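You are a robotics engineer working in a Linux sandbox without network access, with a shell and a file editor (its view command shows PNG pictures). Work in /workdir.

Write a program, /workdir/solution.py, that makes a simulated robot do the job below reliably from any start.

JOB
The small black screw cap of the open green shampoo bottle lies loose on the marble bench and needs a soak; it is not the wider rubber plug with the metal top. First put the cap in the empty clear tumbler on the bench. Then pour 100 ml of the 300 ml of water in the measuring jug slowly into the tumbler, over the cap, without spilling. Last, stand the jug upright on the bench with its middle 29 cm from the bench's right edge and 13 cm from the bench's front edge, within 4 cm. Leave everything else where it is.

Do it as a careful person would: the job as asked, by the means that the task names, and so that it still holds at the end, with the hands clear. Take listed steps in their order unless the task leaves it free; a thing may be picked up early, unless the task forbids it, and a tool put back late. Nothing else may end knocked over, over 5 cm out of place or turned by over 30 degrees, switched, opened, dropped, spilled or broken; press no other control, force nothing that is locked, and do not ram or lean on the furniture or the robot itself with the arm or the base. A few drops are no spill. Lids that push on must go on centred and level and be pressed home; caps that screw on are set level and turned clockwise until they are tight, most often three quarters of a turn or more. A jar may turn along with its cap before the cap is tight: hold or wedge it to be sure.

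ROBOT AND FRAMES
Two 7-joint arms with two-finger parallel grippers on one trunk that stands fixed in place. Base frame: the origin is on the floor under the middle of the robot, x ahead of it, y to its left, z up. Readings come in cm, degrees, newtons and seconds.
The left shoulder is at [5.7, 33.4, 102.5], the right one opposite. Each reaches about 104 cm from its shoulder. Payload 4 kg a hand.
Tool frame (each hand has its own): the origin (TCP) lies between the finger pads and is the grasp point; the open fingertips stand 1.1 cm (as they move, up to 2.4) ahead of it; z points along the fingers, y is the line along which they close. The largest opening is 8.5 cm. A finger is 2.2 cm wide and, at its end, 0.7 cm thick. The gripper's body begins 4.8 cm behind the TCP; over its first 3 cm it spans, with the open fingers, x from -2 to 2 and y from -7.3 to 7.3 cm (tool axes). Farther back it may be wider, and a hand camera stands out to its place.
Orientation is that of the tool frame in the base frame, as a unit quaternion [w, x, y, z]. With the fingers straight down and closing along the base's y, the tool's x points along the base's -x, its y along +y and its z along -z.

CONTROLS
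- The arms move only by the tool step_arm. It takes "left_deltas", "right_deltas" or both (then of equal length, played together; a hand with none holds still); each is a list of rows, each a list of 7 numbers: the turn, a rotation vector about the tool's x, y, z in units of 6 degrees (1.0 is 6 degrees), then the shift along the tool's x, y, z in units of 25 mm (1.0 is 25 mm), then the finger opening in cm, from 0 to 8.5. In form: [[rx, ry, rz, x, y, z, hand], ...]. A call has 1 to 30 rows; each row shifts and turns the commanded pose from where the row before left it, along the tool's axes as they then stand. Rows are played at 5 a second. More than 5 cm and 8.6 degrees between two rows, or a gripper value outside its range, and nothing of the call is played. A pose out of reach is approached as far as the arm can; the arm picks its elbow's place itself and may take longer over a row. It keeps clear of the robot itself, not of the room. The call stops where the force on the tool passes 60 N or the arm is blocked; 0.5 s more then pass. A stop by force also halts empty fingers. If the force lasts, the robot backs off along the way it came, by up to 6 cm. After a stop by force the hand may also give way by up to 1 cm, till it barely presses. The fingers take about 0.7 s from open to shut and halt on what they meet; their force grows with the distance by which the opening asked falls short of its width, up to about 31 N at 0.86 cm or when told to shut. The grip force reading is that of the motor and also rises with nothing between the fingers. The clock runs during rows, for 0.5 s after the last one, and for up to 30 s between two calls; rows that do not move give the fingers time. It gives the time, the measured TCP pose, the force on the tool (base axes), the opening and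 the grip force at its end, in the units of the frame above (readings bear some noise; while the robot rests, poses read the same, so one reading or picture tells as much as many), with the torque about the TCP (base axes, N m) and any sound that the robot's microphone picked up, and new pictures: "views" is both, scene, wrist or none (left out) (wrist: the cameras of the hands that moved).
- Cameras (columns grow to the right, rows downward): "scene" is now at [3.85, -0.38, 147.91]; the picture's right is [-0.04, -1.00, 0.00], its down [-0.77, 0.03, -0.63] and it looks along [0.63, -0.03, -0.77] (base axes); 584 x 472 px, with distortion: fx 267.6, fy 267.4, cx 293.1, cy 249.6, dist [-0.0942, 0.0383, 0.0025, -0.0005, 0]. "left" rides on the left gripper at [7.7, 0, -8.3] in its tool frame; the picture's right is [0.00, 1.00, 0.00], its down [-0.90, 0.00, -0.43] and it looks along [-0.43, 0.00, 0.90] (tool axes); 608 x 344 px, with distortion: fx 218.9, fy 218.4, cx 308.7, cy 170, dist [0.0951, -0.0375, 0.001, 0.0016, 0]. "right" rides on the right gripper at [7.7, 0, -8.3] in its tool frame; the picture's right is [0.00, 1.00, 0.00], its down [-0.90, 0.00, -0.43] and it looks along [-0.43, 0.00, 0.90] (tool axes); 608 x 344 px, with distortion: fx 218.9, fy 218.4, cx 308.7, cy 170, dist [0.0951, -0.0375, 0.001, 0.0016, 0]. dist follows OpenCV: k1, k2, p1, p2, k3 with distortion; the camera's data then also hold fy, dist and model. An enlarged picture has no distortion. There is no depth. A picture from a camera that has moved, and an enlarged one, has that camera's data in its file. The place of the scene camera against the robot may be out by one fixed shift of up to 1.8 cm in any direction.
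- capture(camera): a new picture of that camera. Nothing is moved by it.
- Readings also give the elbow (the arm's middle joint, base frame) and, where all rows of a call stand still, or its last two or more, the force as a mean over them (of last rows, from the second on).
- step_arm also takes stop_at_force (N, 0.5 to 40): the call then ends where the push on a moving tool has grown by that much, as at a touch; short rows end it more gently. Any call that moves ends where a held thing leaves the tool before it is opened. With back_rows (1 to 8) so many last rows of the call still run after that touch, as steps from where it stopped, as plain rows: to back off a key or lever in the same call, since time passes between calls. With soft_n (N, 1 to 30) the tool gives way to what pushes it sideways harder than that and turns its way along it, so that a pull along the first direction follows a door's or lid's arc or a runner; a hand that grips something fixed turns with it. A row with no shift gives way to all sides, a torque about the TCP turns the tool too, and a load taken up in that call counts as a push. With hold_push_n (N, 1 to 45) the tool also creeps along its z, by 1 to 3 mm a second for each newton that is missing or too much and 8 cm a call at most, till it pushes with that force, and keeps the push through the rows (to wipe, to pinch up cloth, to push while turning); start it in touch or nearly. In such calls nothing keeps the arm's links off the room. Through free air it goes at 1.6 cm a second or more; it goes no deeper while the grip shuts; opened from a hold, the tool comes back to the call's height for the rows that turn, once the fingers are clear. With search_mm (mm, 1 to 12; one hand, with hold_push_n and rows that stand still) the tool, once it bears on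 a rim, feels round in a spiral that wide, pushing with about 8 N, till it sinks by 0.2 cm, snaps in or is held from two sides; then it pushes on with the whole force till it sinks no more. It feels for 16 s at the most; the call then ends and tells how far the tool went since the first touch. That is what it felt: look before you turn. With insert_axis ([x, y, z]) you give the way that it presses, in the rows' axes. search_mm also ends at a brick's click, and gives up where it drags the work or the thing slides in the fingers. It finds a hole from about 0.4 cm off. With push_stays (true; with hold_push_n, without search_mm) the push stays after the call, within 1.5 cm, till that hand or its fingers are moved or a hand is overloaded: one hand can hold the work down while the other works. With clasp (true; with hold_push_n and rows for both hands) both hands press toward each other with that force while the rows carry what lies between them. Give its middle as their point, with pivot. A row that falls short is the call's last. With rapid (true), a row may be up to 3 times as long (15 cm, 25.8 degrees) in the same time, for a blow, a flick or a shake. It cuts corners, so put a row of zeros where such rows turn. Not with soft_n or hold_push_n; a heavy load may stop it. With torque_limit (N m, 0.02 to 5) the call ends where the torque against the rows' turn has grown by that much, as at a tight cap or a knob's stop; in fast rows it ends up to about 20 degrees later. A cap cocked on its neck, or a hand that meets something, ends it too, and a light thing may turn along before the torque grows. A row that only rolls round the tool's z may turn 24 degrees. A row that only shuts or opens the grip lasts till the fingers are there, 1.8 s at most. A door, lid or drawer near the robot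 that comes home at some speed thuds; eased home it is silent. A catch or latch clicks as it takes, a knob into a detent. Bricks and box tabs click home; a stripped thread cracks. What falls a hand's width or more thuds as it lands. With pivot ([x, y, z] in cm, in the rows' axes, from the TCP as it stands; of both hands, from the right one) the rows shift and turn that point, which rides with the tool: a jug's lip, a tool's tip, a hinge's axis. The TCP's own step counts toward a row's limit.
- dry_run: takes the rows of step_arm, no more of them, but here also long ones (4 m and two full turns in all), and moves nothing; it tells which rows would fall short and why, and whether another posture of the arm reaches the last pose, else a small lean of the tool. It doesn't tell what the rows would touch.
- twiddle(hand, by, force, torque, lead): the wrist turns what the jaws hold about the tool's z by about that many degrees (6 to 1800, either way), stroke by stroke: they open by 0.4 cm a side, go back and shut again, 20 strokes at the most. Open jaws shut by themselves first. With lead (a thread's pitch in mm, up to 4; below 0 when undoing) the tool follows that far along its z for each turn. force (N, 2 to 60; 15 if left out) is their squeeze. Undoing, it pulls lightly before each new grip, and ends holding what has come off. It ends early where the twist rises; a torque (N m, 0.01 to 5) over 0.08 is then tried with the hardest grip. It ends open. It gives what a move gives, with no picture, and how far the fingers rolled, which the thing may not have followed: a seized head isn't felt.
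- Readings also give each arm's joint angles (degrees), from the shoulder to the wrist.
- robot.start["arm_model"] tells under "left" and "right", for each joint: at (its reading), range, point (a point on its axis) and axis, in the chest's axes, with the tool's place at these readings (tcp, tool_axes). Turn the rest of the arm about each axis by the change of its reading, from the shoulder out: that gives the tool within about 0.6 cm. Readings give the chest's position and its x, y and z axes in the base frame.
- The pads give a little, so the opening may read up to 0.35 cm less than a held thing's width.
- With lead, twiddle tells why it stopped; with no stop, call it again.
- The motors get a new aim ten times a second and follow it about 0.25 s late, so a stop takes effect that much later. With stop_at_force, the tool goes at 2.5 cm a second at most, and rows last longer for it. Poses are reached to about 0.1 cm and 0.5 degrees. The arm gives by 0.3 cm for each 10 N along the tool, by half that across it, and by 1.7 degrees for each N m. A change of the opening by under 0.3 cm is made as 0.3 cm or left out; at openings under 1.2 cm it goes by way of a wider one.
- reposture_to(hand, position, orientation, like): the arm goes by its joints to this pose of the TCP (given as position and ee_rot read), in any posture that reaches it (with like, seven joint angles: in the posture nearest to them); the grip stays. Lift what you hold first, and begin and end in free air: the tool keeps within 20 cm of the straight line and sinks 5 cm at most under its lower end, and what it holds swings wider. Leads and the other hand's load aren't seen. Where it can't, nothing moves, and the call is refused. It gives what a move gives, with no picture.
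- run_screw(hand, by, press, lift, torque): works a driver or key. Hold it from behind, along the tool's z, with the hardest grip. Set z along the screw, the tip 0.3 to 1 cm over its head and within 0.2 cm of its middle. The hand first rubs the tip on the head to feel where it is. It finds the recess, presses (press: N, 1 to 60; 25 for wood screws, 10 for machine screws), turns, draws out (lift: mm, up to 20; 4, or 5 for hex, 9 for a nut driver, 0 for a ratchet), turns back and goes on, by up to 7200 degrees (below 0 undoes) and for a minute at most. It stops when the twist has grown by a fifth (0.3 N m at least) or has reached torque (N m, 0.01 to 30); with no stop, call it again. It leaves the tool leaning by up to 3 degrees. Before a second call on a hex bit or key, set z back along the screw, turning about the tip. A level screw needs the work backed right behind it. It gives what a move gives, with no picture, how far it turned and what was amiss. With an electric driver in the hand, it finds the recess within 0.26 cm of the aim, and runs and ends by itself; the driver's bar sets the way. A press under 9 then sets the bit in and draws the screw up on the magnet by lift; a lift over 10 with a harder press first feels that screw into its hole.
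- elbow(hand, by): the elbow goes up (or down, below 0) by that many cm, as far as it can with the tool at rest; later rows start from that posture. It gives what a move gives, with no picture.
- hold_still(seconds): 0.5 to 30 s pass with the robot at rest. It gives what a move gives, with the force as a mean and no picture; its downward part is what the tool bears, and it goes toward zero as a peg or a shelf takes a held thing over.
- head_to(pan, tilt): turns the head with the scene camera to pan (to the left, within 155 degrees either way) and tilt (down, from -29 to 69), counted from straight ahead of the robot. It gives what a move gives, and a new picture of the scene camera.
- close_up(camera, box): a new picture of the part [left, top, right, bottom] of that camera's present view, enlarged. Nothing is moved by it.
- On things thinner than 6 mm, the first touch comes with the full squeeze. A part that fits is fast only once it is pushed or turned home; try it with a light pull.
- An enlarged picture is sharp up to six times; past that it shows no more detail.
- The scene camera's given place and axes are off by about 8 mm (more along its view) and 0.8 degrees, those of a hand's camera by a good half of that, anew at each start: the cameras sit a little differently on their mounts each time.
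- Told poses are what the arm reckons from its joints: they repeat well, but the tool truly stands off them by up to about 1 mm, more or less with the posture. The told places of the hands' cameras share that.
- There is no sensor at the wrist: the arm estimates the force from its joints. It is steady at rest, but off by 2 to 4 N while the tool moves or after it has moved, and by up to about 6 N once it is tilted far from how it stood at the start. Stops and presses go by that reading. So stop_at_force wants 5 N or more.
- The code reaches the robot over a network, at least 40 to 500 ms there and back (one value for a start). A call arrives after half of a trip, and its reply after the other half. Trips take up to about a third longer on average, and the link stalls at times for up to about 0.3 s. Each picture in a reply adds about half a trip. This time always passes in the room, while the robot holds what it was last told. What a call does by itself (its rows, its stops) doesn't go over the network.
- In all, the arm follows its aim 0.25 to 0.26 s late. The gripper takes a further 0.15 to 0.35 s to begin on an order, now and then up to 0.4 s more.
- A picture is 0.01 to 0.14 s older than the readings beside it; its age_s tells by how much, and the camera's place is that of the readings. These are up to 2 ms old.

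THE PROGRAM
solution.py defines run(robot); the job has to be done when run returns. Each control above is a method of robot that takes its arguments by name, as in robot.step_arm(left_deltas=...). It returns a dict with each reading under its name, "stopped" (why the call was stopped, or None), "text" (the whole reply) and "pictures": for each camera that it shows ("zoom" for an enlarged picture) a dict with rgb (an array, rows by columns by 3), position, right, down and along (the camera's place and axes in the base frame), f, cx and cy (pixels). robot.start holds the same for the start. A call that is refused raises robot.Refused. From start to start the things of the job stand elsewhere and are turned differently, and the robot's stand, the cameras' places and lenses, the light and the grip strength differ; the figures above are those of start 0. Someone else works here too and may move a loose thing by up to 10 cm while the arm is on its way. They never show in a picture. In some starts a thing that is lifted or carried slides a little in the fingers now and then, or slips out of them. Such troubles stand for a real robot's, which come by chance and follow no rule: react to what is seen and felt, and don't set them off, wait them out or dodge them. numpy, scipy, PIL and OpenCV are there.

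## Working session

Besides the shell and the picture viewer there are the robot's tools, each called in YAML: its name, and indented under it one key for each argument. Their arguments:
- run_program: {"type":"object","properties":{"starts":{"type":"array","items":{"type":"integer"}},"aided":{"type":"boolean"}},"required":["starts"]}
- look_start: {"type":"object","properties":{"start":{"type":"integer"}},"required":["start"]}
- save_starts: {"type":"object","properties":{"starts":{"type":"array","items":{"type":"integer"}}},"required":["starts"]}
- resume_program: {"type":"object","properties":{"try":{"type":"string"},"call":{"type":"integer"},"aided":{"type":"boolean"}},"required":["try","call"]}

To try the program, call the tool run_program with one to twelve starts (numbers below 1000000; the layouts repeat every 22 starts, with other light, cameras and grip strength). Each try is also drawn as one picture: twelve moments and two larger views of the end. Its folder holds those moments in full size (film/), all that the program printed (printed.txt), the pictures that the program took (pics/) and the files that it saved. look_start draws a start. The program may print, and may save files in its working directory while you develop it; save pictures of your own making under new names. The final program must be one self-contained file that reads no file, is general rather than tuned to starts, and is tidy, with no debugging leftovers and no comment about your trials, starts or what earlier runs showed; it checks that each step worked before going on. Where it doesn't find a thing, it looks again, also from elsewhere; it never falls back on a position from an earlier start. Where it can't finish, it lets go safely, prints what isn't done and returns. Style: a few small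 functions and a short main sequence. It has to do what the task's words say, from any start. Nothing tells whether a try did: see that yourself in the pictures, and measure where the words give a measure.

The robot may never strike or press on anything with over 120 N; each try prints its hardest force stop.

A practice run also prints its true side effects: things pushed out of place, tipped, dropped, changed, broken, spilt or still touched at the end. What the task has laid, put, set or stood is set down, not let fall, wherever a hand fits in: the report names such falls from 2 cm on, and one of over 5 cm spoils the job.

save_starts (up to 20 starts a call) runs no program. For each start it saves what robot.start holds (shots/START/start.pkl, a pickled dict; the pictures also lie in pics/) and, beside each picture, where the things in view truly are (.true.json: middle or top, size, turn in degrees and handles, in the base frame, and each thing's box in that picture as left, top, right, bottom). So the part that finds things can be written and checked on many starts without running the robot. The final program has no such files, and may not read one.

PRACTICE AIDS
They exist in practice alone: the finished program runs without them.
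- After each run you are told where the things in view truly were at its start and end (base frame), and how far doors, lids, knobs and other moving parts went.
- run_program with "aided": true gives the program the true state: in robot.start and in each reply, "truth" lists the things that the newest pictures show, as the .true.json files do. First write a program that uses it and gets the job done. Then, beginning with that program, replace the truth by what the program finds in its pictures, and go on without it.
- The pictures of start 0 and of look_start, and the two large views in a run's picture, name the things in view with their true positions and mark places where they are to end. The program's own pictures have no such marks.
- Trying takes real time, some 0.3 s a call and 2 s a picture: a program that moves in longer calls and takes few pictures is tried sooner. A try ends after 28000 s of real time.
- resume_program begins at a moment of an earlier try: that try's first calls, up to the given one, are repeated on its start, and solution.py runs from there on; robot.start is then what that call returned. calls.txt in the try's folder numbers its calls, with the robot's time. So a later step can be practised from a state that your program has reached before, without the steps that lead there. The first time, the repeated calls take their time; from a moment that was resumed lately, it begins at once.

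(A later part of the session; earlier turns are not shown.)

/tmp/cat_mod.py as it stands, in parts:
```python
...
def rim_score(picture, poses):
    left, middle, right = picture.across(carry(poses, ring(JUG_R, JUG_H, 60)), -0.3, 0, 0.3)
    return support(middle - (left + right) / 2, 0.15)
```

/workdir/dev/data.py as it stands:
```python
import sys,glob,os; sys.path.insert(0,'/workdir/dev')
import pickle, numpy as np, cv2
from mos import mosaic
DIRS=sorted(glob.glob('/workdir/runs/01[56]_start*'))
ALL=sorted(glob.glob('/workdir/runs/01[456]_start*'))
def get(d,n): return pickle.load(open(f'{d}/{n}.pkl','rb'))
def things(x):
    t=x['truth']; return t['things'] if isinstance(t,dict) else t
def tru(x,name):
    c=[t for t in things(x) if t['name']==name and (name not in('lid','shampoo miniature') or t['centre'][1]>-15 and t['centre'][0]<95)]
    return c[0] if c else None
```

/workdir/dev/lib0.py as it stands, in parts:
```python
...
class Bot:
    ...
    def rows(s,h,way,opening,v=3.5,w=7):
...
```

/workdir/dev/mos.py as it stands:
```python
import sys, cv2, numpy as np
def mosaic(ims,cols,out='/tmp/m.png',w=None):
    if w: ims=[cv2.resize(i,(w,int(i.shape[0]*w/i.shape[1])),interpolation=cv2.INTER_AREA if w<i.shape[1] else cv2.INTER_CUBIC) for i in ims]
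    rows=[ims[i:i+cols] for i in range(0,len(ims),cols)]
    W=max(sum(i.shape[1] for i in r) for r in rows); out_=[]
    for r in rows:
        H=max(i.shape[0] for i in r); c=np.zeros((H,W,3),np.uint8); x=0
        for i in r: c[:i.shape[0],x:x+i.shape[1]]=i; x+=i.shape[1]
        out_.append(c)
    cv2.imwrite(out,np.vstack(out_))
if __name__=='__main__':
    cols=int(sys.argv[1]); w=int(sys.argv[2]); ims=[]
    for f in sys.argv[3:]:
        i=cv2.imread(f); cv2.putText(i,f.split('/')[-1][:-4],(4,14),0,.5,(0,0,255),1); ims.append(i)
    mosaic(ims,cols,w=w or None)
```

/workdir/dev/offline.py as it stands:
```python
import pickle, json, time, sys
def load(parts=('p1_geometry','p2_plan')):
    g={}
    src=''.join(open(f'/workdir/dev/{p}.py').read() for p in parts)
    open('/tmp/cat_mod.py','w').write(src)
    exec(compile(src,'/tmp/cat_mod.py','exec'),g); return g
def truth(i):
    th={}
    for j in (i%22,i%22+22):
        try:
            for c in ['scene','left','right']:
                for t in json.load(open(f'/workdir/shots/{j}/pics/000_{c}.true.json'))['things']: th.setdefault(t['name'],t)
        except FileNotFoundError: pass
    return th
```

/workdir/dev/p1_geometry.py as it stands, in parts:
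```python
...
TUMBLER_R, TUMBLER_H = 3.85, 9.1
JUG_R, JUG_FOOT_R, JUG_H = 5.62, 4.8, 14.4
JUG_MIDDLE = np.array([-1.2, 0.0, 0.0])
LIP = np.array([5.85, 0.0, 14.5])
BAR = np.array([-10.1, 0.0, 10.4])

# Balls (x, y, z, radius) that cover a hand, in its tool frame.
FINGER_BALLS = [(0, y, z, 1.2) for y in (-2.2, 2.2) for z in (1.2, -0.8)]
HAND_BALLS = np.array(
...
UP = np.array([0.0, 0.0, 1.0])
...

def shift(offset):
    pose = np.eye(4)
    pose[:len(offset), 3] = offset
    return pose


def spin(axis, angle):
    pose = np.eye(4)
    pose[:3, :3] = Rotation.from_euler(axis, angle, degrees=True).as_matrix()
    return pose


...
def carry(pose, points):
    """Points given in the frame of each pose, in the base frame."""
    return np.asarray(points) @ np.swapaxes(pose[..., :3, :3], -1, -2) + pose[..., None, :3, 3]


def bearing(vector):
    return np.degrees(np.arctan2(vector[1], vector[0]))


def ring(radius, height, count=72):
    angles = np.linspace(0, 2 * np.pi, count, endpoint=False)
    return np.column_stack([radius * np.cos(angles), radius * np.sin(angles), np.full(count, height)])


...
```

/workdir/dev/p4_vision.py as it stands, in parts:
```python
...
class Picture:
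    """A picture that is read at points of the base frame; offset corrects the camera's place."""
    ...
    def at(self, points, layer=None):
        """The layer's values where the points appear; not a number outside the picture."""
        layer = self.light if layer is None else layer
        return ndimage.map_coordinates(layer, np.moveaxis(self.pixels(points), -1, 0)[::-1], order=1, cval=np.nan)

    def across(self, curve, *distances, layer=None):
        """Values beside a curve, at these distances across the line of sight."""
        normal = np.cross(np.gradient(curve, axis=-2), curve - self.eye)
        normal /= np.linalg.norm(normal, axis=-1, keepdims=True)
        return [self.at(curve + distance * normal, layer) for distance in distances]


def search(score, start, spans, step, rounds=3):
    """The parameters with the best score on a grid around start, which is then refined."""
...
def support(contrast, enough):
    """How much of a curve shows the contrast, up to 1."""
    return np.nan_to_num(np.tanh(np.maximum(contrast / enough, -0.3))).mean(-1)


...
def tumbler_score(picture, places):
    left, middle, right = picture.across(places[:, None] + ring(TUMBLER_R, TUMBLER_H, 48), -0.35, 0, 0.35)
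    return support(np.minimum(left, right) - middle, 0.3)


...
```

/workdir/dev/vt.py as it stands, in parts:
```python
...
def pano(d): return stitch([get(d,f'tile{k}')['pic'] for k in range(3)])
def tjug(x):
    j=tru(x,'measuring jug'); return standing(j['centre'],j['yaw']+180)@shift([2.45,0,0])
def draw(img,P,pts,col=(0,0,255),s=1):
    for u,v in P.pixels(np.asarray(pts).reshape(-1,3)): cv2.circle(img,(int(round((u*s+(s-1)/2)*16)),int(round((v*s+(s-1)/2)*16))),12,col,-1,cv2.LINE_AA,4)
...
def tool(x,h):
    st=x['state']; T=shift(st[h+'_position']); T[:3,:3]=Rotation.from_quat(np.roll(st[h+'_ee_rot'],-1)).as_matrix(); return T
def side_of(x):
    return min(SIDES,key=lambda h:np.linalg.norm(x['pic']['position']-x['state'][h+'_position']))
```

```bash
cd /workdir; cat >> dev/p4_vision.py <<'E'
def handle_score(picture, poses):
    values = picture.across(carry(poses, HANDLE), -0.75, -0.45, 0.45, 0.75)
    return sum(support(np.abs(a - b), 0.1) for a, b in (values[:2], values[2:])) / 2


def cap_score(picture, places):
    """A small black spot with the bright bench all round it."""
    sight = places - picture.eye
    sideways = np.cross(sight, picture.axes[1])
    axes = np.stack([sideways, np.cross(sight, sideways)], 1)
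    circle = ring(1, 0, 12)[:, :2] @ (axes / np.linalg.norm(axes, axis=2, keepdims=True))
    core, inner, edge, near, far = (picture.at(places[:, None] + radius * circle)
                                    for radius in (0.25, 0.7, 1.0, 1.4, 1.85))
    black = np.maximum(core, inner).max(1, keepdims=True)
    return 0.8 * support(far - black, 0.7) + 0.2 * support(near - edge, 1.5)


E
python3 - <<'E'
p='/workdir/dev/p1_geometry.py'; s=open(p).read()
s=s.replace('''BAR = np.array([-10.1, 0.0, 10.4])
''','''BAR = np.array([-10.1, 0.0, 10.4])
HANDLE = np.array([(x, 0, 13.1) for x in np.arange(-6.2, -8.7, -0.6)] + [(-9.2, 0, 12.98), (-9.66, 0, 12.66), (-9.98, 0, 12.2)]
                  + [(-10.1, 0, z) for z in np.arange(11.6, 4.2, -0.6)])
''')
open(p,'w').write(s)
E
python3 - <<'E'
import sys; sys.path.insert(0,'/workdir/dev')
from vt import *
O=pickle.load(open('/tmp/O.pkl','rb')); E={}
for d in ALL:
    out=[]; cap=np.array(tru(get(d,'scene'),'lid')['centre'])
    for n in('c1','c2'):
        x=get(d,n); P=Picture(x['pic'],tool(x,'left')[:3,:3]@O[d,n])
        c,s=search(lambda p:cap_score(P,p),[*cap[:2],80.85],[12,12,0],.4); out+=[(c-cap)[:2],round(s,2)]; E.setdefault(n,[]).append(c-cap)
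    for n in('c1','t1'):
        x=get(d,n); P=Picture(x['pic'],tool(x,'left')[:3,:3]@O[d,'c2']); t=tru(x,'tumbler')
        if not t: out+=['-']; continue
        tt=np.array([*t['centre'][:2],80]); T,s=search(lambda p:tumbler_score(P,p),tt,[12,12,0],.3)
        T3,s3=search(lambda p:tumbler_score(P,p),T,[1,1,1],.15); out+=['|',(T-tt)[:2],round(s,2),T3-tt,round(s3,2)]; E.setdefault('T'+n,[]).append(T3-tt)
    print(d[-3:],*out)
for k,v in E.items(): print(k,np.median(v,0),np.std(v,0))
E
```

```text
110 [0.13 0.04] 0.79 [0.22 0.27] 0.74 | [ 0.03 -0.07] 0.57 [0.38 0.38 0.68] 0.68 | [0.2 0. ] 0.5 [ 0.22 -0.02  0.07] 0.51
111 [ 0.22 -0.31] 0.84 [ 0.18 -0.09] 0.81 | [ 0.2  -0.23] 0.64 [ 0.2  -0.15  0.17] 0.66 | [ 0.1  -0.13] 0.51 [ 0.1  -0.15  0.12] 0.52
112 [0.31 0.09] 0.77 [ 0.04 -0.09] 0.83 | [ 0.13 -0.17] 0.56 [0.48 0.27 0.72] 0.69 | [ 0.13 -0.1 ] 0.51 [ 0.15 -0.1   0.08] 0.51
113 [0.04 0.  ] 0.71 [0. 0.] 0.82 | [0.07 0.03] 0.62 [0.27 0.43 0.4 ] 0.68 | [0. 0.] 0.46 [-0.02  0.   -0.1 ] 0.47
114 [0.13 0.  ] 0.82 [ 0.13 -0.09] 0.82 | [0.23 0.  ] 0.95 [0.23 0.02 0.03] 0.95 | [ 0.13 -0.17] 0.56 [ 0.12 -0.18 -0.02] 0.56
115 [0.09 0.  ] 0.76 [0.18 0.04] 0.82 | [ 0.   -0.17] 0.48 [0.28 0.3  0.7 ] 0.65 | [ 0.07 -0.1 ] 0.53 [ 0.05 -0.08 -0.1 ] 0.53
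116 [0.22 0.22] 0.79 [0.31 0.04] 0.74 | [0.5  0.27] 0.7 [0.58 0.38 0.15] 0.71 | [ 0.13 -0.03] 0.47 [ 0.1  -0.05 -0.25] 0.49
117 [-0.13 -0.13] 0.7 [ 0.   -0.04] 0.83 | [ 0.1  -0.17] 0.67 [ 0.22 -0.02  0.37] 0.79 | [-0.03 -0.07] 0.57 [-0.05 -0.1   0.05] 0.57
118 [0.13 0.04] 0.76 [0.09 0.  ] 0.82 | [ 0.  -0.2] 0.55 [0.27 0.4  0.75] 0.81 | [0.03 0.  ] 0.5 [ 0.03 -0.02  0.18] 0.52
119 [0.27 0.04] 0.76 [0.09 0.  ] 0.84 | [0.2  0.03] 0.91 [0.23 0.1  0.15] 0.93 | [ 0.13 -0.03] 0.54 [ 0.12 -0.02 -0.43] 0.56
120 [0.27 0.04] 0.76 [0.04 0.04] 0.82 | [0.2  0.07] 0.84 [0.2  0.12 0.15] 0.86 | [-0.03 -0.03] 0.54 [-0.03 -0.03 -0.05] 0.54
121 [ 0.27 -0.18] 0.66 [0.04 0.  ] 0.81 | [ 0.27 -0.07] 0.88 [0.28 0.05 0.3 ] 0.91 | [ 0.1  -0.07] 0.51 [ 0.08 -0.07 -0.1 ] 0.51
122 [0.27 0.18] 0.77 [0.36 0.09] 0.81 | [0.37 0.03] 0.48 [0.65 0.3  0.53] 0.56 | [ 0.17 -0.07] 0.38 [ 0.17 -0.07 -0.05] 0.39
123 [ 0.13 -0.18] 0.78 [0.04 0.  ] 0.85 | [-0.03 -0.2 ] 0.87 [-0.05 -0.2  -0.23] 0.88 | [ 0.03 -0.13] 0.53 [ 0.03 -0.12 -0.2 ] 0.54
124 [0.18 0.  ] 0.72 [0.   0.09] 0.83 | [0.33 0.  ] 0.8 [0.35 0.12 0.3 ] 0.87 | [ 0.03 -0.07] 0.45 [ 0.03 -0.05 -0.03] 0.45
125 [0.   0.18] 0.67 [-0.04  0.  ] 0.7 | [0.1  0.13] 0.71 [0.1  0.13 0.05] 0.71 | [0.03 0.1 ] 0.49 [0.03 0.12 0.03] 0.5
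126 [0.04 0.09] 0.77 [0.04 0.04] 0.82 | [2.8 6.1] 0.05 [ 2.73  5.95 -0.15] 0.05 | [0.03 0.1 ] 0.48 [0.1  0.05 0.3 ] 0.55
127 [0.13 0.  ] 0.79 [0.36 0.04] 0.73 | [ 0.17 -0.2 ] 0.89 [ 0.2  -0.08  0.3 ] 0.94 | [ 0.13 -0.13] 0.56 [ 0.13 -0.15  0.02] 0.56
128 [-0.27 -0.09] 0.61 [0.31 0.4 ] 0.61 | [-0.2 -0.1] 0.85 [-0.25 -0.12 -0.3 ] 0.88 | [-0.03 -0.13] 0.54 [ 0.02 -0.15  0.15] 0.55
129 [0.36 0.18] 0.73 [ 0.04 -0.09] 0.81 | [0.23 0.07] 0.78 [ 0.23  0.2  -0.52] 0.89 | [0.03 0.03] 0.51 [-0.02  0.05 -0.18] 0.53
130 [ 0.22 -0.04] 0.76 [0.13 0.09] 0.82 | [ 0.1  -0.07] 0.58 [0.35 0.32 0.48] 0.65 | [0.07 0.  ] 0.44 [ 0.03  0.   -0.13] 0.45
131 [ 0.27 -0.18] 0.7 [ 0.   -0.13] 0.79 | [ 0.1  -0.03] 0.83 [ 0.08 -0.08 -0.35] 0.89 | [ 0.1  -0.13] 0.54 [ 0.03 -0.13 -0.35] 0.6
132 [0.36 0.18] 0.77 [0.44 0.13] 0.74 | [0.2  0.17] 0.67 [0.37 0.37 0.35] 0.68 | [ 0.23 -0.07] 0.47 [ 0.25 -0.07  0.05] 0.47
133 [ 0.09 -0.13] 0.81 [ 0.22 -0.13] 0.82 | [ 0.2 -0.1] 0.79 [ 0.22 -0.07  0.08] 0.8 | [ 0.17 -0.2 ] 0.57 [ 0.15 -0.2  -0.1 ] 0.58
c1 [0.16 0.   0.05] [0.14 0.13 0.  ]
c2 [0.09 0.   0.05] [0.13 0.12 0.  ]
Tc1 [0.25 0.12 0.23] [0.53 1.18 0.34]
Tt1 [ 0.07 -0.07 -0.04] [0.08 0.08 0.16]
```

```bash
cd /workdir; python3 - <<'E'
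import sys; sys.path.insert(0,'/workdir/dev')
from vt import *
O=pickle.load(open('/tmp/O.pkl','rb')); D=[]
for d in ALL:
    x=get(d,'j2'); h=side_of(x); D.append((Picture(x['pic'],tool(x,h)[:3,:3]@O[d,'j2']),tjug(x),x))
def rim(R,H,dx):
    s=0
    for P,J,_ in D:
        l,m,r=P.across(carry(J,ring(R,H,60)+[dx,0,0]),-.3,0,.3); s+=support(m-(l+r)/2,.3)
    return s/len(D)
res=[(rim(R,H,dx),R,H,dx) for R in np.arange(5.5,5.95,.05) for H in np.arange(14.1,14.7,.05) for dx in(-.2,-.1,0,.1,.2)]; print(np.array(sorted(res)[-3:]))
def edge(curve,r):
    s=0
    for P,J,_ in D:
        v=P.across(carry(J,curve),-r-.1,-r+.1,r-.1,r+.1); s+=support(abs(v[0]-v[1]),.1)+support(abs(v[2]-v[3]),.1)
    return s/len(D)/2
res=[(edge(np.array([(x,0,z) for z in np.arange(5,11,.5)]),r),x,r) for x in np.arange(-10.5,-9.7,.05) for r in np.arange(.45,.8,.05)]; print(np.array(sorted(res)[-3:]))
res=[(edge(np.array([(x,0,z) for x in np.arange(-8.4,-6,.3)]),r),z,r) for z in np.arange(12.7,13.5,.05) for r in np.arange(.45,.8,.05)]; print(np.array(sorted(res)[-3:]))
ims=[]
for P,J,x in D[::3]:
    im=cv2.resize(x['pic']['rgb'][...,::-1],None,fx=2,fy=2,interpolation=cv2.INTER_CUBIC)
    draw(im,P,carry(J,HANDLE),s=2); draw(im,P,carry(J,ring(5.72,14.4)),s=2); ims.append(im[:560,200:1020])
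mosaic(ims,2)
E
```

```text
[[ 0.52  5.8  14.65  0.  ]
 [ 0.53  5.9  14.65  0.  ]
 [ 0.54  5.85 14.65  0.  ]]
[[  0.82 -10.1    0.55]
 [  0.83 -10.05   0.6 ]
 [  0.86 -10.05   0.55]]
[[ 0.81 13.35  0.45]
 [ 0.82 13.1   0.6 ]
 [ 0.83 13.15  0.6 ]]
```

View /tmp/m.png

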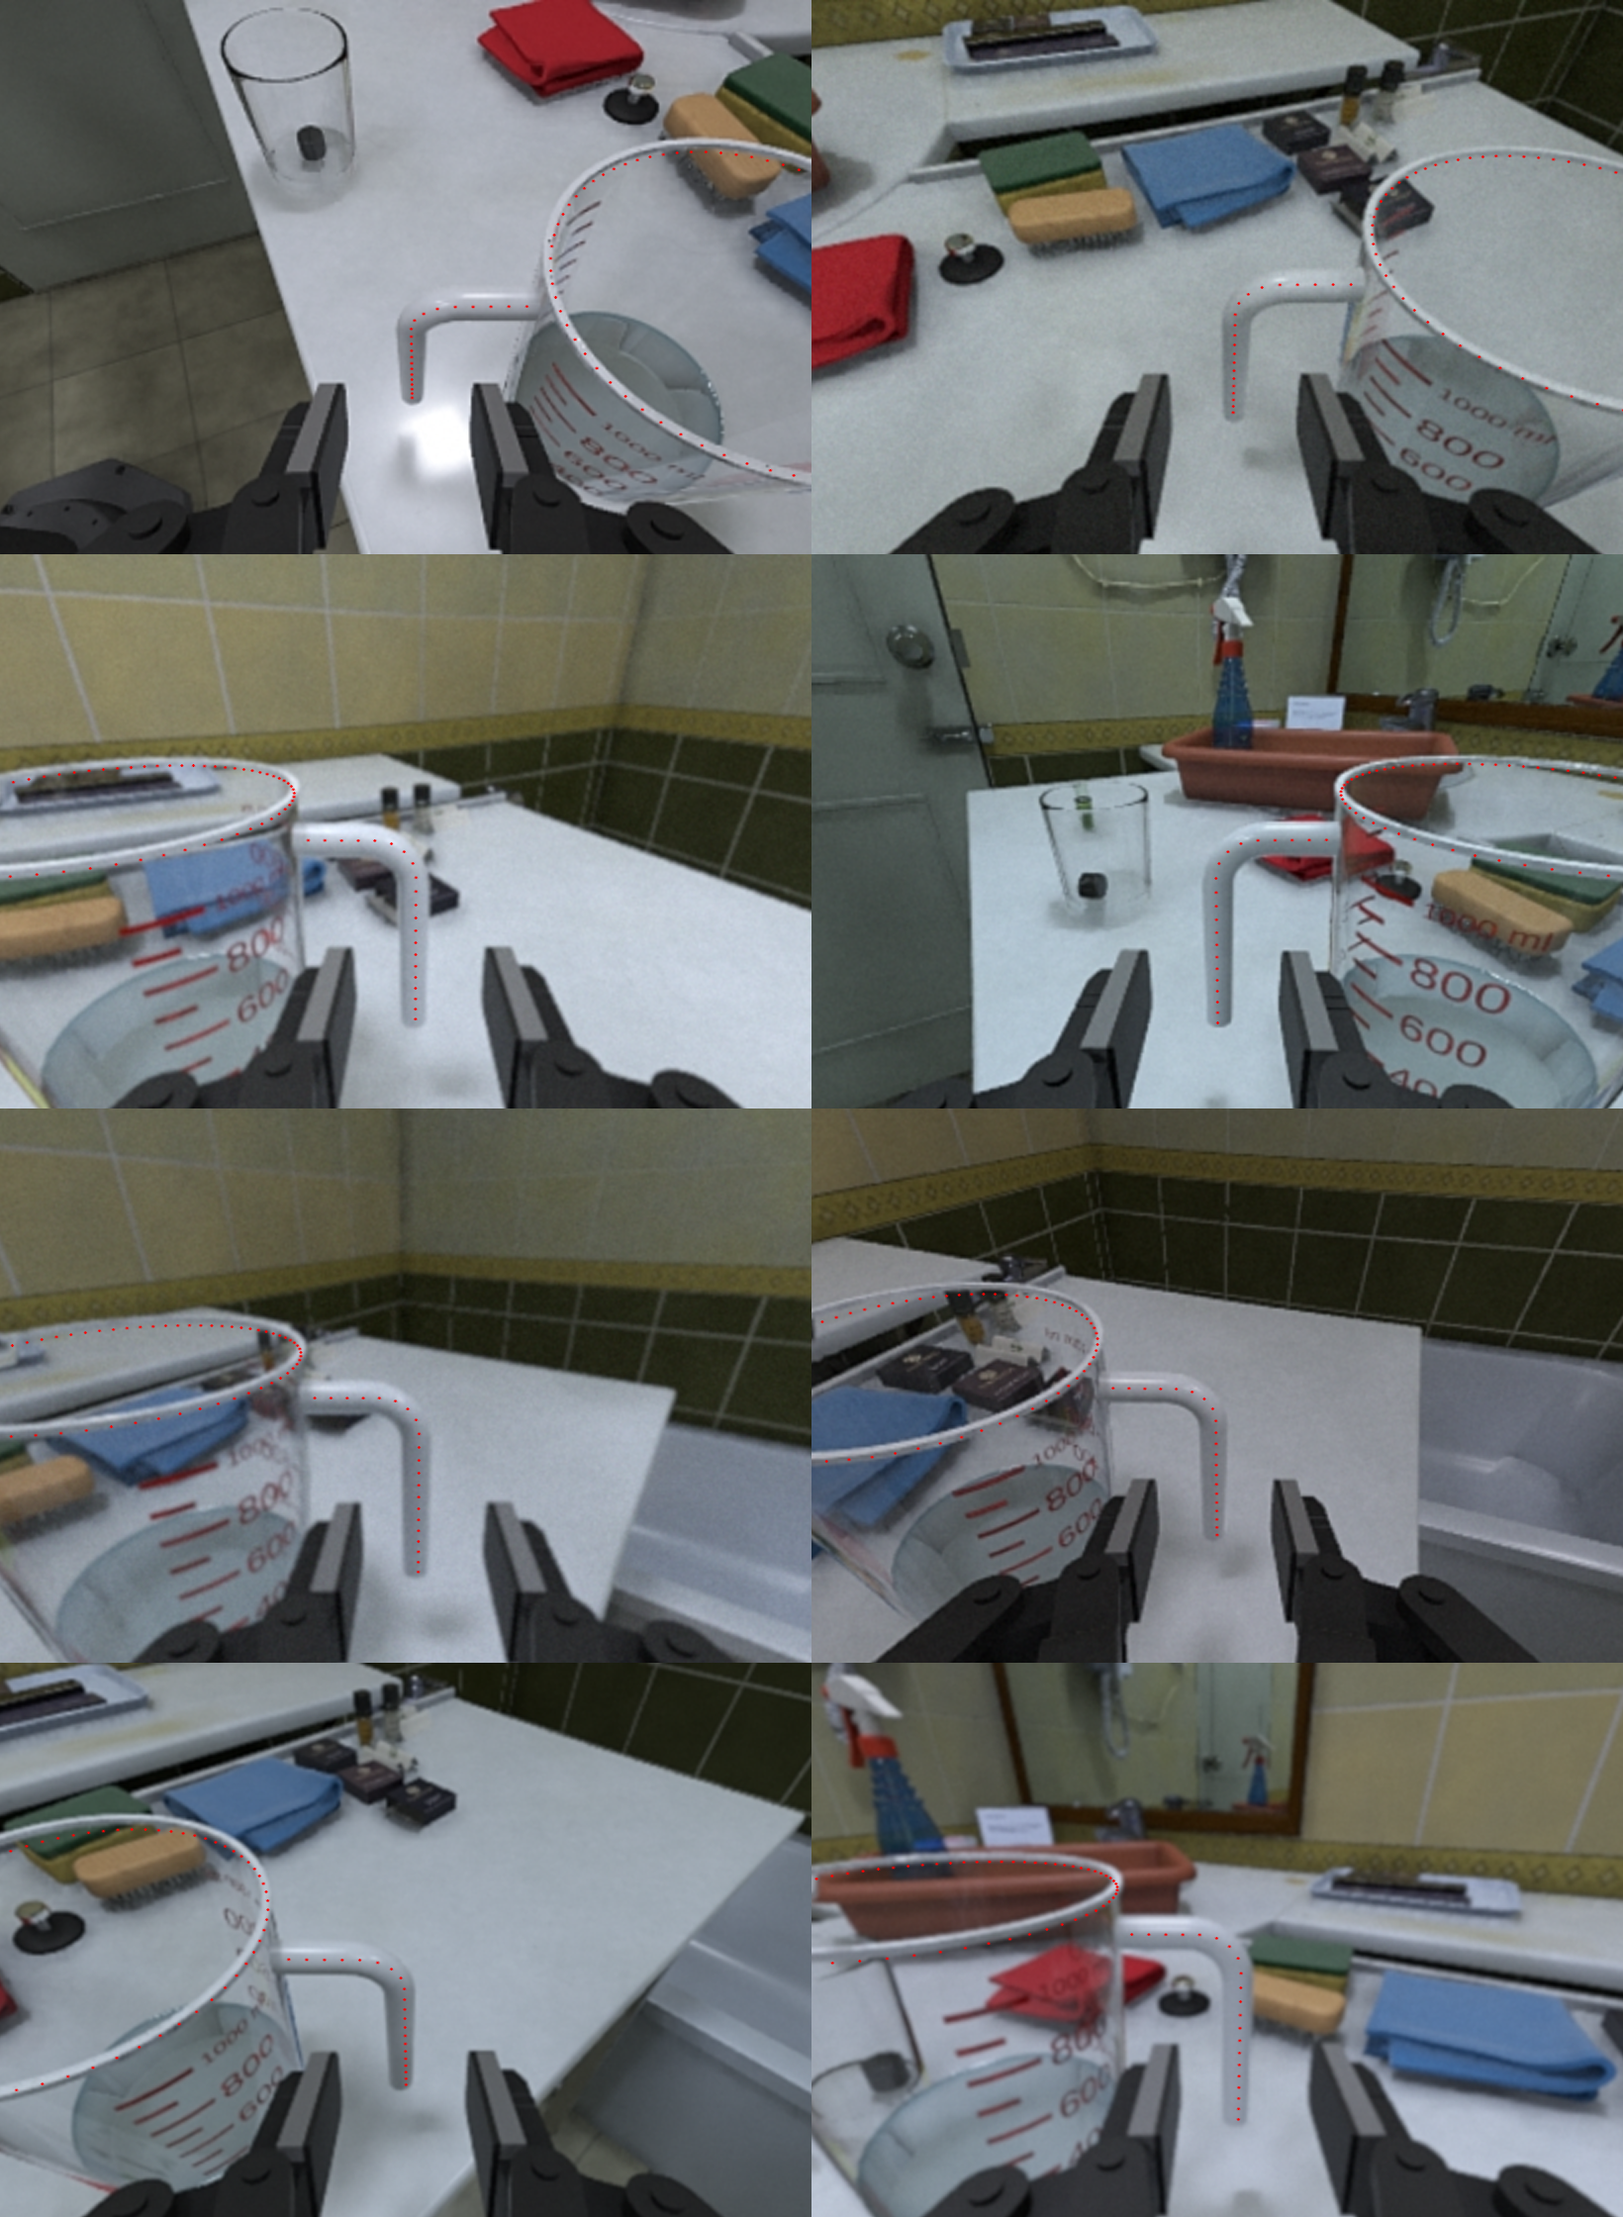

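```bash
cd /workdir; python3 - <<'E'
p='/workdir/dev/p1_geometry.py'; s=open(p).read()
s=s.replace('5.62, 4.8, 14.4','5.76, 4.8, 14.55').replace('-10.1','-10.05')
s=s.replace('''def shift(offset):
    pose = np.eye(4)
    pose[:len(offset), 3] = offset
    return pose


def spin(axis, angle):
    pose = np.eye(4)
    pose[:3, :3] = Rotation.from_euler(axis, angle, degrees=True).as_matrix()
    return pose
''','''def shift(offset):
    pose = np.tile(np.eye(4), (*np.shape(offset)[:-1], 1, 1))
    pose[..., :3, 3] = offset
    return pose


def spin(axis, angle):
    pose = np.tile(np.eye(4), (*np.shape(angle), 1, 1))
    pose[..., :3, :3] = Rotation.from_euler(axis, angle, degrees=True).as_matrix()
    return pose
''')
open(p,'w').write(s)
E
python3 - <<'E'
import sys; sys.path.insert(0,'/workdir/dev')
from vt import *
O=pickle.load(open('/tmp/O.pkl','rb')); rng=np.random.default_rng(0); Z=[]
for d in ALL:
    x=get(d,'scene'); P=Picture(pano(d)); J=tjug(x); yaw=bearing(J[:2,0]); tj=J[:3,3]
    c,s=search(lambda p:rim_score(P,shift(p)),tj,[5,4,0],.3); c,s=search(lambda p:rim_score(P,shift(p)),c,[3,1.5,3],.15)
    tt=np.array([*tru(x,'tumbler')['centre'][:2],80]); T,_=search(lambda p:tumbler_score(P,p),tt,[5,4,0],.3); T,st=search(lambda p:tumbler_score(P,p),T,[3,1.5,3],.15); Z.append((c-tj)-(T-tt))
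    ys=np.arange(-180,180,1.); sc=handle_score(P,shift(c)@spin('z',yaw+ys)); k=sc.argmax(); sec=sc[abs(ys)>12].max()
    x=get(d,'j2'); h=side_of(x); H=Picture(x['pic'],tool(x,h)[:3,:3]@O[d,'j2']); t=time.time()
    G=J@shift([*rng.uniform(-1,1,2),0])@spin('z',rng.uniform(-4,4))
    def poses(p): return G@shift(p*[1,1,0])@spin('z',p[:,2])
    b,sh=search(lambda p:rim_score(H,poses(p))+handle_score(H,poses(p)),[0,0,0],[2,2,10],[.2,.2,1.5])
    F=poses(b[None])[0]; e=np.linalg.inv(J)@F
    print(d[-3:],round(s,2),round(st,2),Z[-1],'yaw',ys[k],round(sc[k],2),round(sec,2),'| hand',e[:2,3],round(bearing(e[:2,0]),1),'bar',(carry(e,[BAR])[0]-BAR)[:2],round(rim_score(H,F[None])[0],2),round(handle_score(H,F[None])[0],2),round(time.time()-t,1))
print(np.mean(Z,0),np.std(Z,0))
E
```

```text
110 0.96 0.96 [-0.57  0.3  -0.12] yaw 161.0 0.84 0.84 | hand [0.02 0.09] 0.8 bar [ 0.02 -0.05] 0.58 0.91 0.4
111 0.9 0.75 [ 0.1  -0.08 -0.02] yaw 3.0 0.72 0.56 | hand [ 0.01 -0.1 ] -0.2 bar [ 0.01 -0.06] 0.91 0.95 0.3
112 0.91 0.96 [ 0.07 -0.1  -0.47] yaw 57.0 0.75 0.75 | hand [-1.21  0.76] 7.7 bar [-1.12 -0.58] 0.59 0.71 0.5
113 0.87 0.96 [ 0.27  0.15 -0.33] yaw -2.0 0.72 0.71 | hand [-0.01  0.14] 2.0 bar [-0.   -0.22] 0.66 0.82 0.4
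114 0.77 0.71 [0.18 0.43 0.05] yaw -3.0 0.77 0.49 | hand [-0.12 -0.  ] -1.0 bar [-0.11  0.17] 0.89 0.95 0.3
115 0.93 0.94 [-0.27  0.17 -0.03] yaw 1.0 0.76 0.67 | hand [ 0.16 -0.05] 0.5 bar [ 0.16 -0.13] 0.84 0.81 0.3
116 0.87 0.95 [ 0.    0.07 -0.18] yaw -2.0 0.86 0.78 | hand [ 0.05 -0.12] -2.3 bar [0.06 0.28] 0.68 0.94 0.4
117 0.83 0.88 [ 0.32  0.18 -0.67] yaw 5.0 0.69 0.64 | hand [ 0.19 -1.22] -1.5 bar [ 0.2  -0.96] 0.68 0.98 0.3
118 0.95 0.94 [ 0.5   0.22 -0.63] yaw 111.0 0.73 0.73 | hand [-0.08 -0.23] -2.0 bar [-0.07  0.12] 0.84 0.84 0.3
119 0.93 0.77 [-0.48  0.32 -0.05] yaw 0.0 0.81 0.67 | hand [0.1  0.06] -0.1 bar [0.1  0.09] 0.82 0.95 0.4
120 0.79 0.62 [-0.35  0.03  0.43] yaw 2.0 0.78 0.58 | hand [-0.04 -0.07] 0.4 bar [-0.04 -0.14] 0.78 0.99 0.5
121 0.95 0.76 [ 0.57  0.43 -0.67] yaw -26.0 0.82 0.82 | hand [-0.36 -0.19] -10.4 bar [-0.2   1.61] 0.97 0.82 0.3
122 0.92 0.96 [-0.07  0.15 -0.02] yaw 179.0 0.71 0.71 | hand [ 0.13 -0.01] -0.4 bar [0.13 0.05] 0.62 0.94 0.3
123 0.93 0.87 [ 0.47  0.38 -0.65] yaw 0.0 0.8 0.63 | hand [-0.05 -0.09] 0.6 bar [-0.05 -0.19] 0.79 0.95 0.3
124 0.9 0.64 [ 0.12  0.38 -0.52] yaw -2.0 0.83 0.75 | hand [-0.03  1.06] 0.3 bar [-0.03  1.  ] 0.59 0.87 0.4
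125 0.88 0.86 [-0.13  0.77 -0.82] yaw -168.0 0.75 0.75 | hand [ 0.08 -0.16] -0.5 bar [ 0.09 -0.07] 0.5 0.89 0.3
126 0.96 0.95 [-0.03  0.12 -0.43] yaw -133.0 0.85 0.85 | hand [-0.    0.45] 2.8 bar [ 0.01 -0.04] 0.5 0.91 0.3
127 0.89 0.59 [-0.27  0.22  0.28] yaw 1.0 0.79 0.59 | hand [-0.05 -0.21] 0.8 bar [-0.05 -0.35] 0.95 0.93 0.3
128 0.89 0.86 [ 0.37  0.23 -0.63] yaw -2.0 0.91 0.67 | hand [ 0.12 -0.55] -4.1 bar [0.14 0.17] 0.42 0.9 0.3
129 0.87 0.81 [ 0.25  0.53 -1.  ] yaw -2.0 0.86 0.6 | hand [-0.03 -0.59] -4.1 bar [-0.01  0.13] 0.59 0.99 0.3
130 0.75 0.94 [0.03 0.12 0.13] yaw -2.0 0.78 0.56 | hand [ 0.08 -0.13] 2.2 bar [ 0.09 -0.52] 0.8 0.96 0.3
131 0.89 0.94 [-0.32 -0.05 -0.2 ] yaw 2.0 0.74 0.71 | hand [ 0.06 -0.72] -5.0 bar [0.09 0.15] 0.86 0.88 0.3
132 0.95 0.94 [-0.05  0.13 -0.05] yaw 150.0 0.79 0.79 | hand [-0.19  0.05] -2.9 bar [-0.18  0.56] 0.66 0.7 0.3
133 0.9 0.63 [-0.08  0.03  0.25] yaw 2.0 0.73 0.57 | hand [ 0.05 -0.07] 1.1 bar [ 0.06 -0.26] 0.65 0.89 0.3
[ 0.03  0.21 -0.26] [0.3  0.2  0.37]
```

```bash
cd /workdir; python3 - <<'E'
import sys; sys.path.insert(0,'/workdir/dev')
from vt import *
O=pickle.load(open('/tmp/O.pkl','rb')); rows=[[],[],[],[]]; U=[]
dense=np.array([np.interp(np.linspace(0,len(HANDLE)-1,150),np.arange(len(HANDLE)),HANDLE[:,k]) for k in range(3)]).T
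ds=np.linspace(-1.5,1.5,61)
def strip(P,curve,ds):
    a=np.stack([np.array(P.across(curve,*ds,layer=P.colour[...,k])).T for k in(2,1,0)],-1); a=np.exp(np.nan_to_num(a))-12
    return np.pad(np.clip((a/np.median(a)-1)*330+150,0,255).astype(np.uint8),((3,3),(3,3),(0,0)))
for d in ALL:
    x=get(d,'scene'); P=Picture(pano(d)); J=tjug(x); tj=J[:3,3]
    c,s=search(lambda p:rim_score(P,shift(p)),tj,[5,4,0],.3); c,s=search(lambda p:rim_score(P,shift(p)),c,[3,1.5,3],.15); Js=shift(c-tj)@J
    x=get(d,'j2'); h=side_of(x); H=Picture(x['pic'],tool(x,h)[:3,:3]@O[d,'j2'])
    rows[0].append(strip(H,carry(J,dense),ds)); rows[1].append(strip(P,carry(Js,dense),ds))
    rows[2].append(strip(H,carry(J,ring(JUG_R,JUG_H,200)),ds*.6)); rows[3].append(strip(P,carry(Js,ring(JUG_R,JUG_H,200)),ds*.6))
    a,z=np.meshgrid(np.radians(np.arange(0,360,.5)),np.arange(14.5,0,-.05)); r=np.interp(z,(0,14.5),(4.8,5.65))
    red=P.colour[...,0]-P.colour[...,1]; red=red-cv2.medianBlur(red,5)*0-np.median(red)
    U.append(P.at(carry(Js,np.stack([r*np.cos(a),r*np.sin(a),z],-1).reshape(-1,3)),red).reshape(a.shape))
u=np.clip(np.nanmedian(U,0)*700+60,0,255).astype(np.uint8); u=cv2.resize(u,None,fx=2,fy=2); np.save('/tmp/U.npy',np.nanmedian(U,0))
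mosaic([np.hstack(r) for r in rows]+[cv2.cvtColor(u,8)],1)
E
```

```text
(no output)
```

View /tmp/m.png

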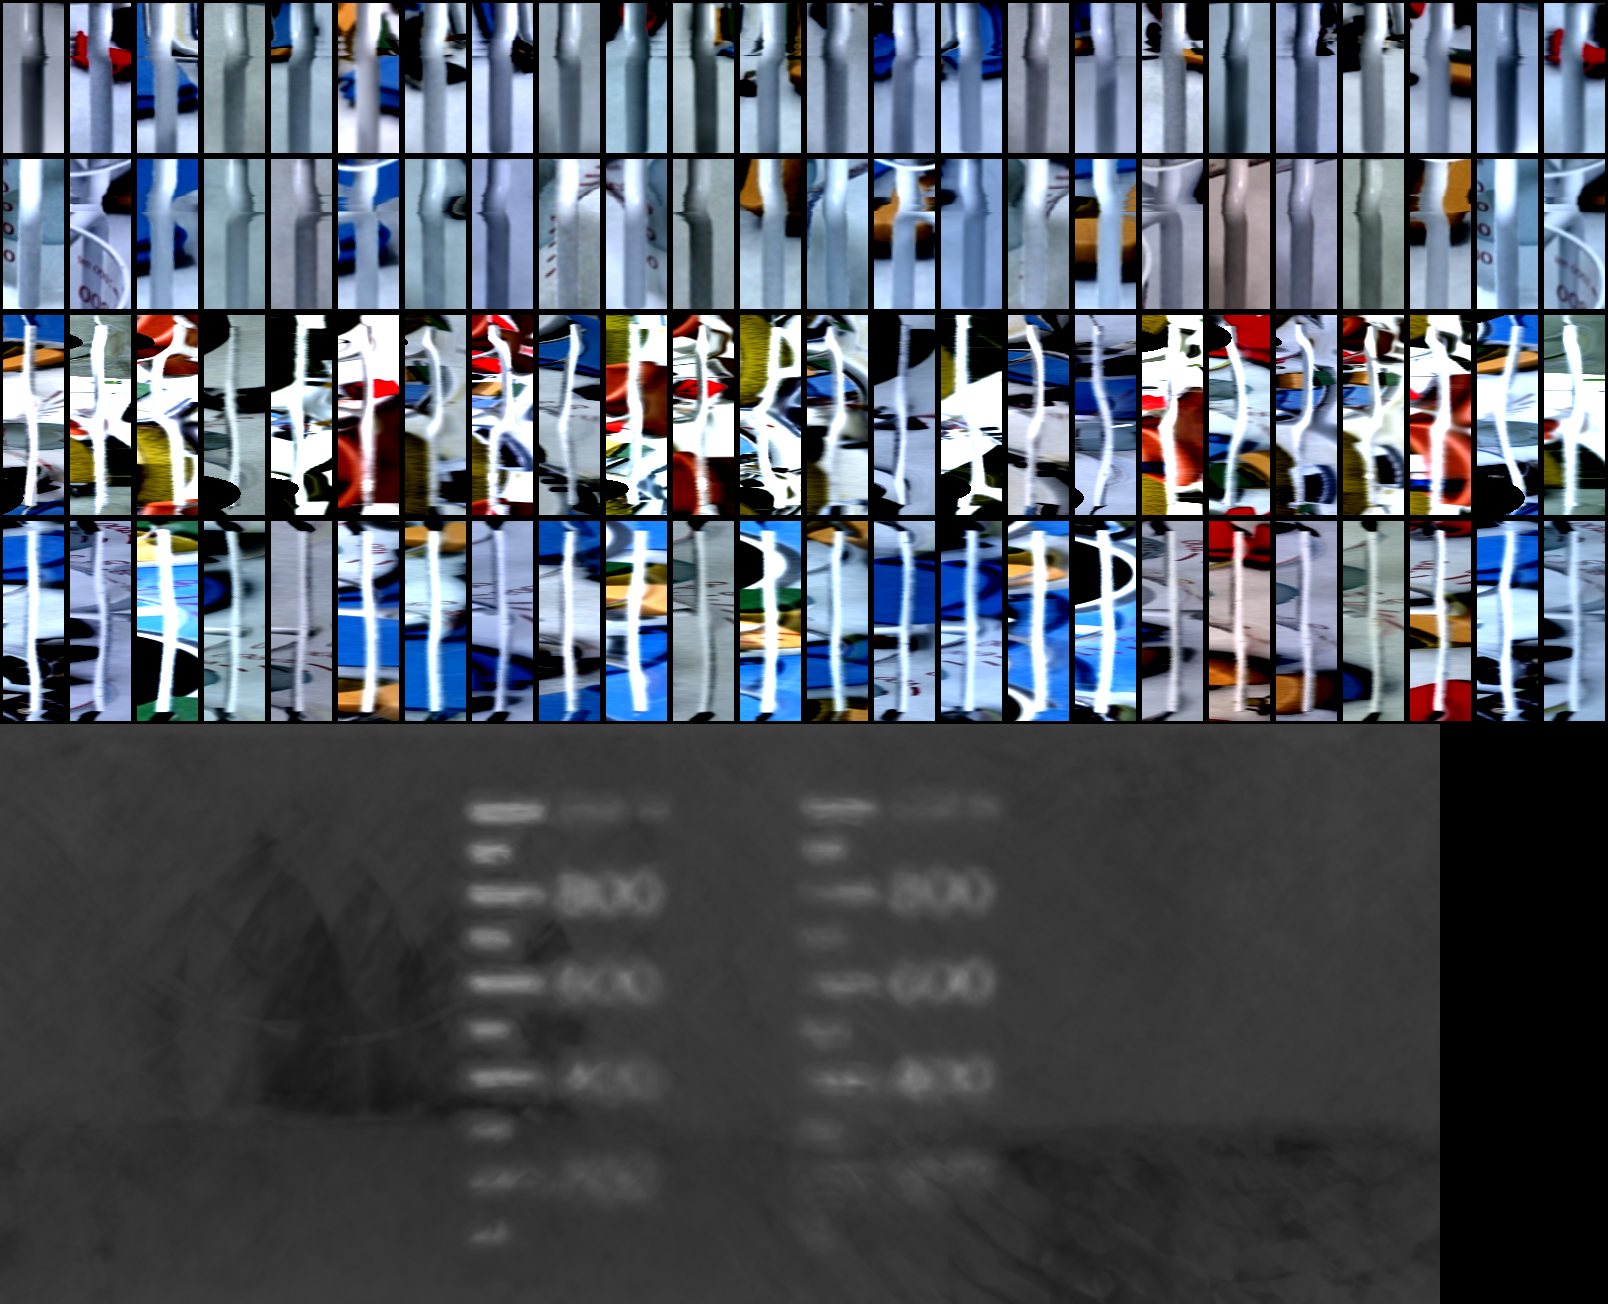

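```bash
cd /workdir; python3 - <<'E'
p='/workdir/dev/p1_geometry.py'; s=open(p).read()
s=s.replace('''
# Balls''','''SCALE_HEIGHTS = (1.7, 3.07, 4.37, 5.65, 6.87, 8.0, 9.15, 10.27, 11.3, 12.3)
SCALE_BEARINGS = (117.5, 201.0)

# Balls''')
open(p,'w').write(s)
p='dev/p4_vision.py'; s=open(p).read()
a=s.index('def handle_score'); b=s.index('def cap_score')
s=s[:a]+'''def handle_score(picture, poses):
    """A smooth bar with an edge on either side."""
    values = np.array(picture.across(carry(poses, HANDLE), -0.72, -0.47, 0.72, 0.47))
    edges = np.abs(ndimage.uniform_filter1d(np.nan_to_num(values[::2] - values[1::2]), 3))
    roughness = np.abs(np.gradient(values[1::2], axis=-1))
    return support(edges - roughness, 0.12).mean(0)


def scale_score(picture, poses):
    """The red marks of the two scales: short and long by turns."""
    marks = [(start + along, z) for start in SCALE_BEARINGS for index, z in enumerate(SCALE_HEIGHTS)
             for along in (1.5, 5, 8.5, 13, 17)[:5 if index % 2 else 3]]
    angles, heights = np.array(marks).T
    points = carry(spin("z", angles), np.c_[4.8 + 0.059 * heights, 0 * heights, heights][:, None])[:, 0]
    red = picture.colour[..., 0] - picture.colour[..., 1]
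    under, on, over = (picture.at(carry(poses, points + step * UP), red) for step in (-0.5, 0, 0.5))
    return support(on - (under + over) / 2, 0.12)


def jug_score(picture, poses):
    return (rim_score(picture, poses) + handle_score(picture, poses) + scale_score(picture, poses)) / 3


'''+s[b:]
open(p,'w').write(s)
E
cat > /tmp/t1.py <<'E'
import sys; sys.path.insert(0,'/workdir/dev')
from vt import *
O=pickle.load(open('/tmp/O.pkl','rb')); rng=np.random.default_rng(0); Z=[]
for d in ALL:
    x=get(d,'scene'); P=Picture(pano(d)); J=tjug(x); yaw=bearing(J[:2,0]); tj=J[:3,3]
    c,s=search(lambda p:rim_score(P,shift(p)),tj,[5,4,0],.3); c,s=search(lambda p:rim_score(P,shift(p)),c,[3,1.5,3],.15)
    ys=np.arange(-180,180,1.); T=shift(c)@spin('z',yaw+ys); sh,ss=handle_score(P,T),scale_score(P,T); sc=sh+ss; k=sc.argmax(); sec=sc[abs(ys)>15].max()
    x=get(d,'j2'); h=side_of(x); H=Picture(x['pic'],tool(x,h)[:3,:3]@O[d,'j2']); t=time.time()
    G=J@shift([*rng.uniform(-1,1,2),0])@spin('z',rng.uniform(-4,4))
    def poses(p): return G@shift(p[:,:3])@spin('z',p[:,3])
    b,s2=search(lambda p:jug_score(H,poses(p)),[0,0,0,0],[2,2,.2,7],[.2,.2,.2,1.5])
    F=poses(b[None]); e=np.linalg.inv(J)@F[0]
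    print(d[-3:],'yaw',ys[k],ys[sh.argmax()],ys[ss.argmax()],np.array([sh[k],ss[k],sc[k],sec]),'| hand',e[:3,3],round(bearing(e[:2,0]),1),'bar',(carry(e,[BAR])[0]-BAR)[:2],np.r_[rim_score(H,F),handle_score(H,F),scale_score(H,F)],round(time.time()-t,1))
E
python3 /tmp/t1.py
```

```text
110 yaw -1.0 -1.0 -2.0 [0.58 0.54 1.13 0.35] | hand [-0.16  0.04  0.16] 0.7 bar [-0.16 -0.08] [0.78 0.69 0.09] 1.9
111 yaw 2.0 36.0 1.0 [0.21 0.34 0.55 0.37] | hand [-0.05  0.15  0.11] 0.6 bar [-0.05  0.03] [0.96 0.85 0.35] 1.9
112 yaw 6.0 6.0 2.0 [0.45 0.47 0.92 0.38] | hand [ 0.06 -0.21 -0.36] 3.0 bar [ 0.08 -0.74] [0.99 0.71 0.39] 1.6
113 yaw -2.0 -2.0 0.0 [0.54 0.23 0.77 0.23] | hand [-0.11  0.05  0.13] 2.2 bar [-0.1  -0.33] [0.77 0.57 0.16] 1.6
114 yaw -3.0 -3.0 21.0 [0.61 0.08 0.69 0.14] | hand [-0.1   0.13 -0.04] 1.7 bar [-0.09 -0.16] [0.85 0.9  0.3 ] 1.6
115 yaw 0.0 0.0 0.0 [0.56 0.32 0.88 0.34] | hand [0.07 0.15 0.11] -0.5 bar [0.07 0.24] [0.94 0.71 0.3 ] 1.6
116 yaw -2.0 -2.0 1.0 [0.69 0.4  1.09 0.41] | hand [0.02 0.2  0.16] -0.8 bar [0.02 0.33] [0.88 0.86 0.33] 1.6
117 yaw 5.0 5.0 -1.0 [0.47 0.33 0.81 0.45] | hand [ 0.12 -0.04  0.2 ] -0.7 bar [0.12 0.07] [0.91 0.92 0.3 ] 1.6
118 yaw -1.0 -1.0 0.0 [0.43 0.52 0.95 0.38] | hand [-0.08 -0.19 -0.02] -1.5 bar [-0.08  0.08] [0.82 0.68 0.27] 1.6
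119 yaw 0.0 0.0 -2.0 [0.62 0.42 1.05 0.37] | hand [ 0.06  0.02 -0.02] -1.0 bar [0.06 0.19] [0.8  0.86 0.4 ] 1.6
120 yaw 1.0 2.0 -2.0 [0.64 0.24 0.88 0.4 ] | hand [-0.14  0.07  0.13] -0.9 bar [-0.14  0.23] [0.84 0.9  0.29] 1.5
121 yaw 2.0 2.0 -2.0 [0.65 0.36 1.01 0.44] | hand [-0.11  0.33 -0.24] 1.1 bar [-0.1   0.13] [0.92 0.84 0.29] 1.5
122 yaw 0.0 0.0 1.0 [0.39 0.44 0.83 0.39] | hand [0.07 0.23 0.22] -0.9 bar [0.07 0.38] [0.9  0.77 0.32] 1.5
123 yaw 0.0 0.0 -82.0 [0.61 0.33 0.94 0.41] | hand [-0.09 -0.15  0.09] 0.4 bar [-0.09 -0.22] [0.89 0.8  0.23] 1.5
124 yaw -2.0 -2.0 20.0 [ 0.64 -0.01  0.63  0.26] | hand [-0.14  0.21  0.22] -3.2 bar [-0.12  0.78] [0.92 0.72 0.4 ] 1.6
125 yaw -1.0 -1.0 -1.0 [0.46 0.46 0.92 0.32] | hand [ 0.02 -0.05  0.13] -1.5 bar [0.02 0.22] [0.61 0.68 0.27] 1.6
126 yaw -2.0 -12.0 -2.0 [0.43 0.56 0.99 0.41] | hand [-0.02 -0.1   0.36] 0.3 bar [-0.02 -0.15] [ 0.78  0.75 -0.03] 1.6
127 yaw 1.0 1.0 -1.0 [0.53 0.17 0.7  0.22] | hand [-0.13 -0.12  0.07] -1.0 bar [-0.13  0.06] [0.96 0.84 0.35] 1.6
128 yaw -2.0 -2.0 -1.0 [0.78 0.5  1.28 0.55] | hand [0.06 0.19 0.27] -0.1 bar [0.06 0.2 ] [0.66 0.71 0.25] 1.6
129 yaw -2.0 -2.0 -2.0 [0.73 0.5  1.23 0.54] | hand [-0.06  0.06  0.22] -2.6 bar [-0.05  0.51] [0.77 0.87 0.29] 1.6
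130 yaw -2.0 -2.0 0.0 [0.53 0.38 0.92 0.46] | hand [0.   0.03 0.11] 2.1 bar [ 0.01 -0.33] [0.89 0.89 0.33] 1.5
131 yaw 2.0 2.0 0.0 [0.56 0.46 1.02 0.49] | hand [0.12 0.2  0.2 ] -0.3 bar [0.12 0.25] [0.96 0.71 0.3 ] 1.6
132 yaw 0.0 -1.0 1.0 [0.59 0.38 0.97 0.27] | hand [-0.08  0.23 -0.2 ] 0.4 bar [-0.08  0.16] [ 0.76  0.75 -0.04] 1.6
133 yaw 2.0 111.0 83.0 [0.25 0.21 0.46 0.42] | hand [0.04 0.09 0.18] -0.6 bar [0.05 0.19] [0.95 0.71 0.26] 1.8
```

```bash
cd /workdir; ls runs/010_start9/*.png runs/009_start9/*.png | head -40 | tr '\n' ' '; python3 dev/mos.py 2 700 runs/011_start14/l.png runs/015_start119/lost.png
```

```text
runs/009_start9/at.png runs/009_start9/film.png runs/009_start9/lift0.png runs/009_start9/lift1.png runs/009_start9/lift2.png runs/009_start9/pre.png runs/009_start9/s0.png runs/009_start9/s1.png runs/009_start9/s2.png runs/010_start9/a00.png runs/010_start9/a01.png runs/010_start9/a02.png runs/010_start9/a03.png runs/010_start9/a04.png runs/010_start9/a05.png runs/010_start9/a06.png runs/010_start9/a07.png runs/010_start9/a08.png runs/010_start9/a09.png runs/010_start9/a10.png runs/010_start9/a11.png runs/010_start9/a12.png runs/010_start9/a13.png runs/010_start9/b00.png runs/010_start9/b01.png runs/010_start9/b02.png runs/010_start9/b03.png runs/010_start9/b04.png runs/010_start9/b05.png runs/010_start9/b06.png runs/010_start9/b07.png runs/010_start9/b08.png runs/010_start9/b09.png runs/010_start9/b10.png runs/010_start9/b11.png runs/010_start9/b12.png runs/010_start9/b13.png runs/010_start9/end.png runs/010_start9/film.png runs/010_start9/jugend.png 
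```

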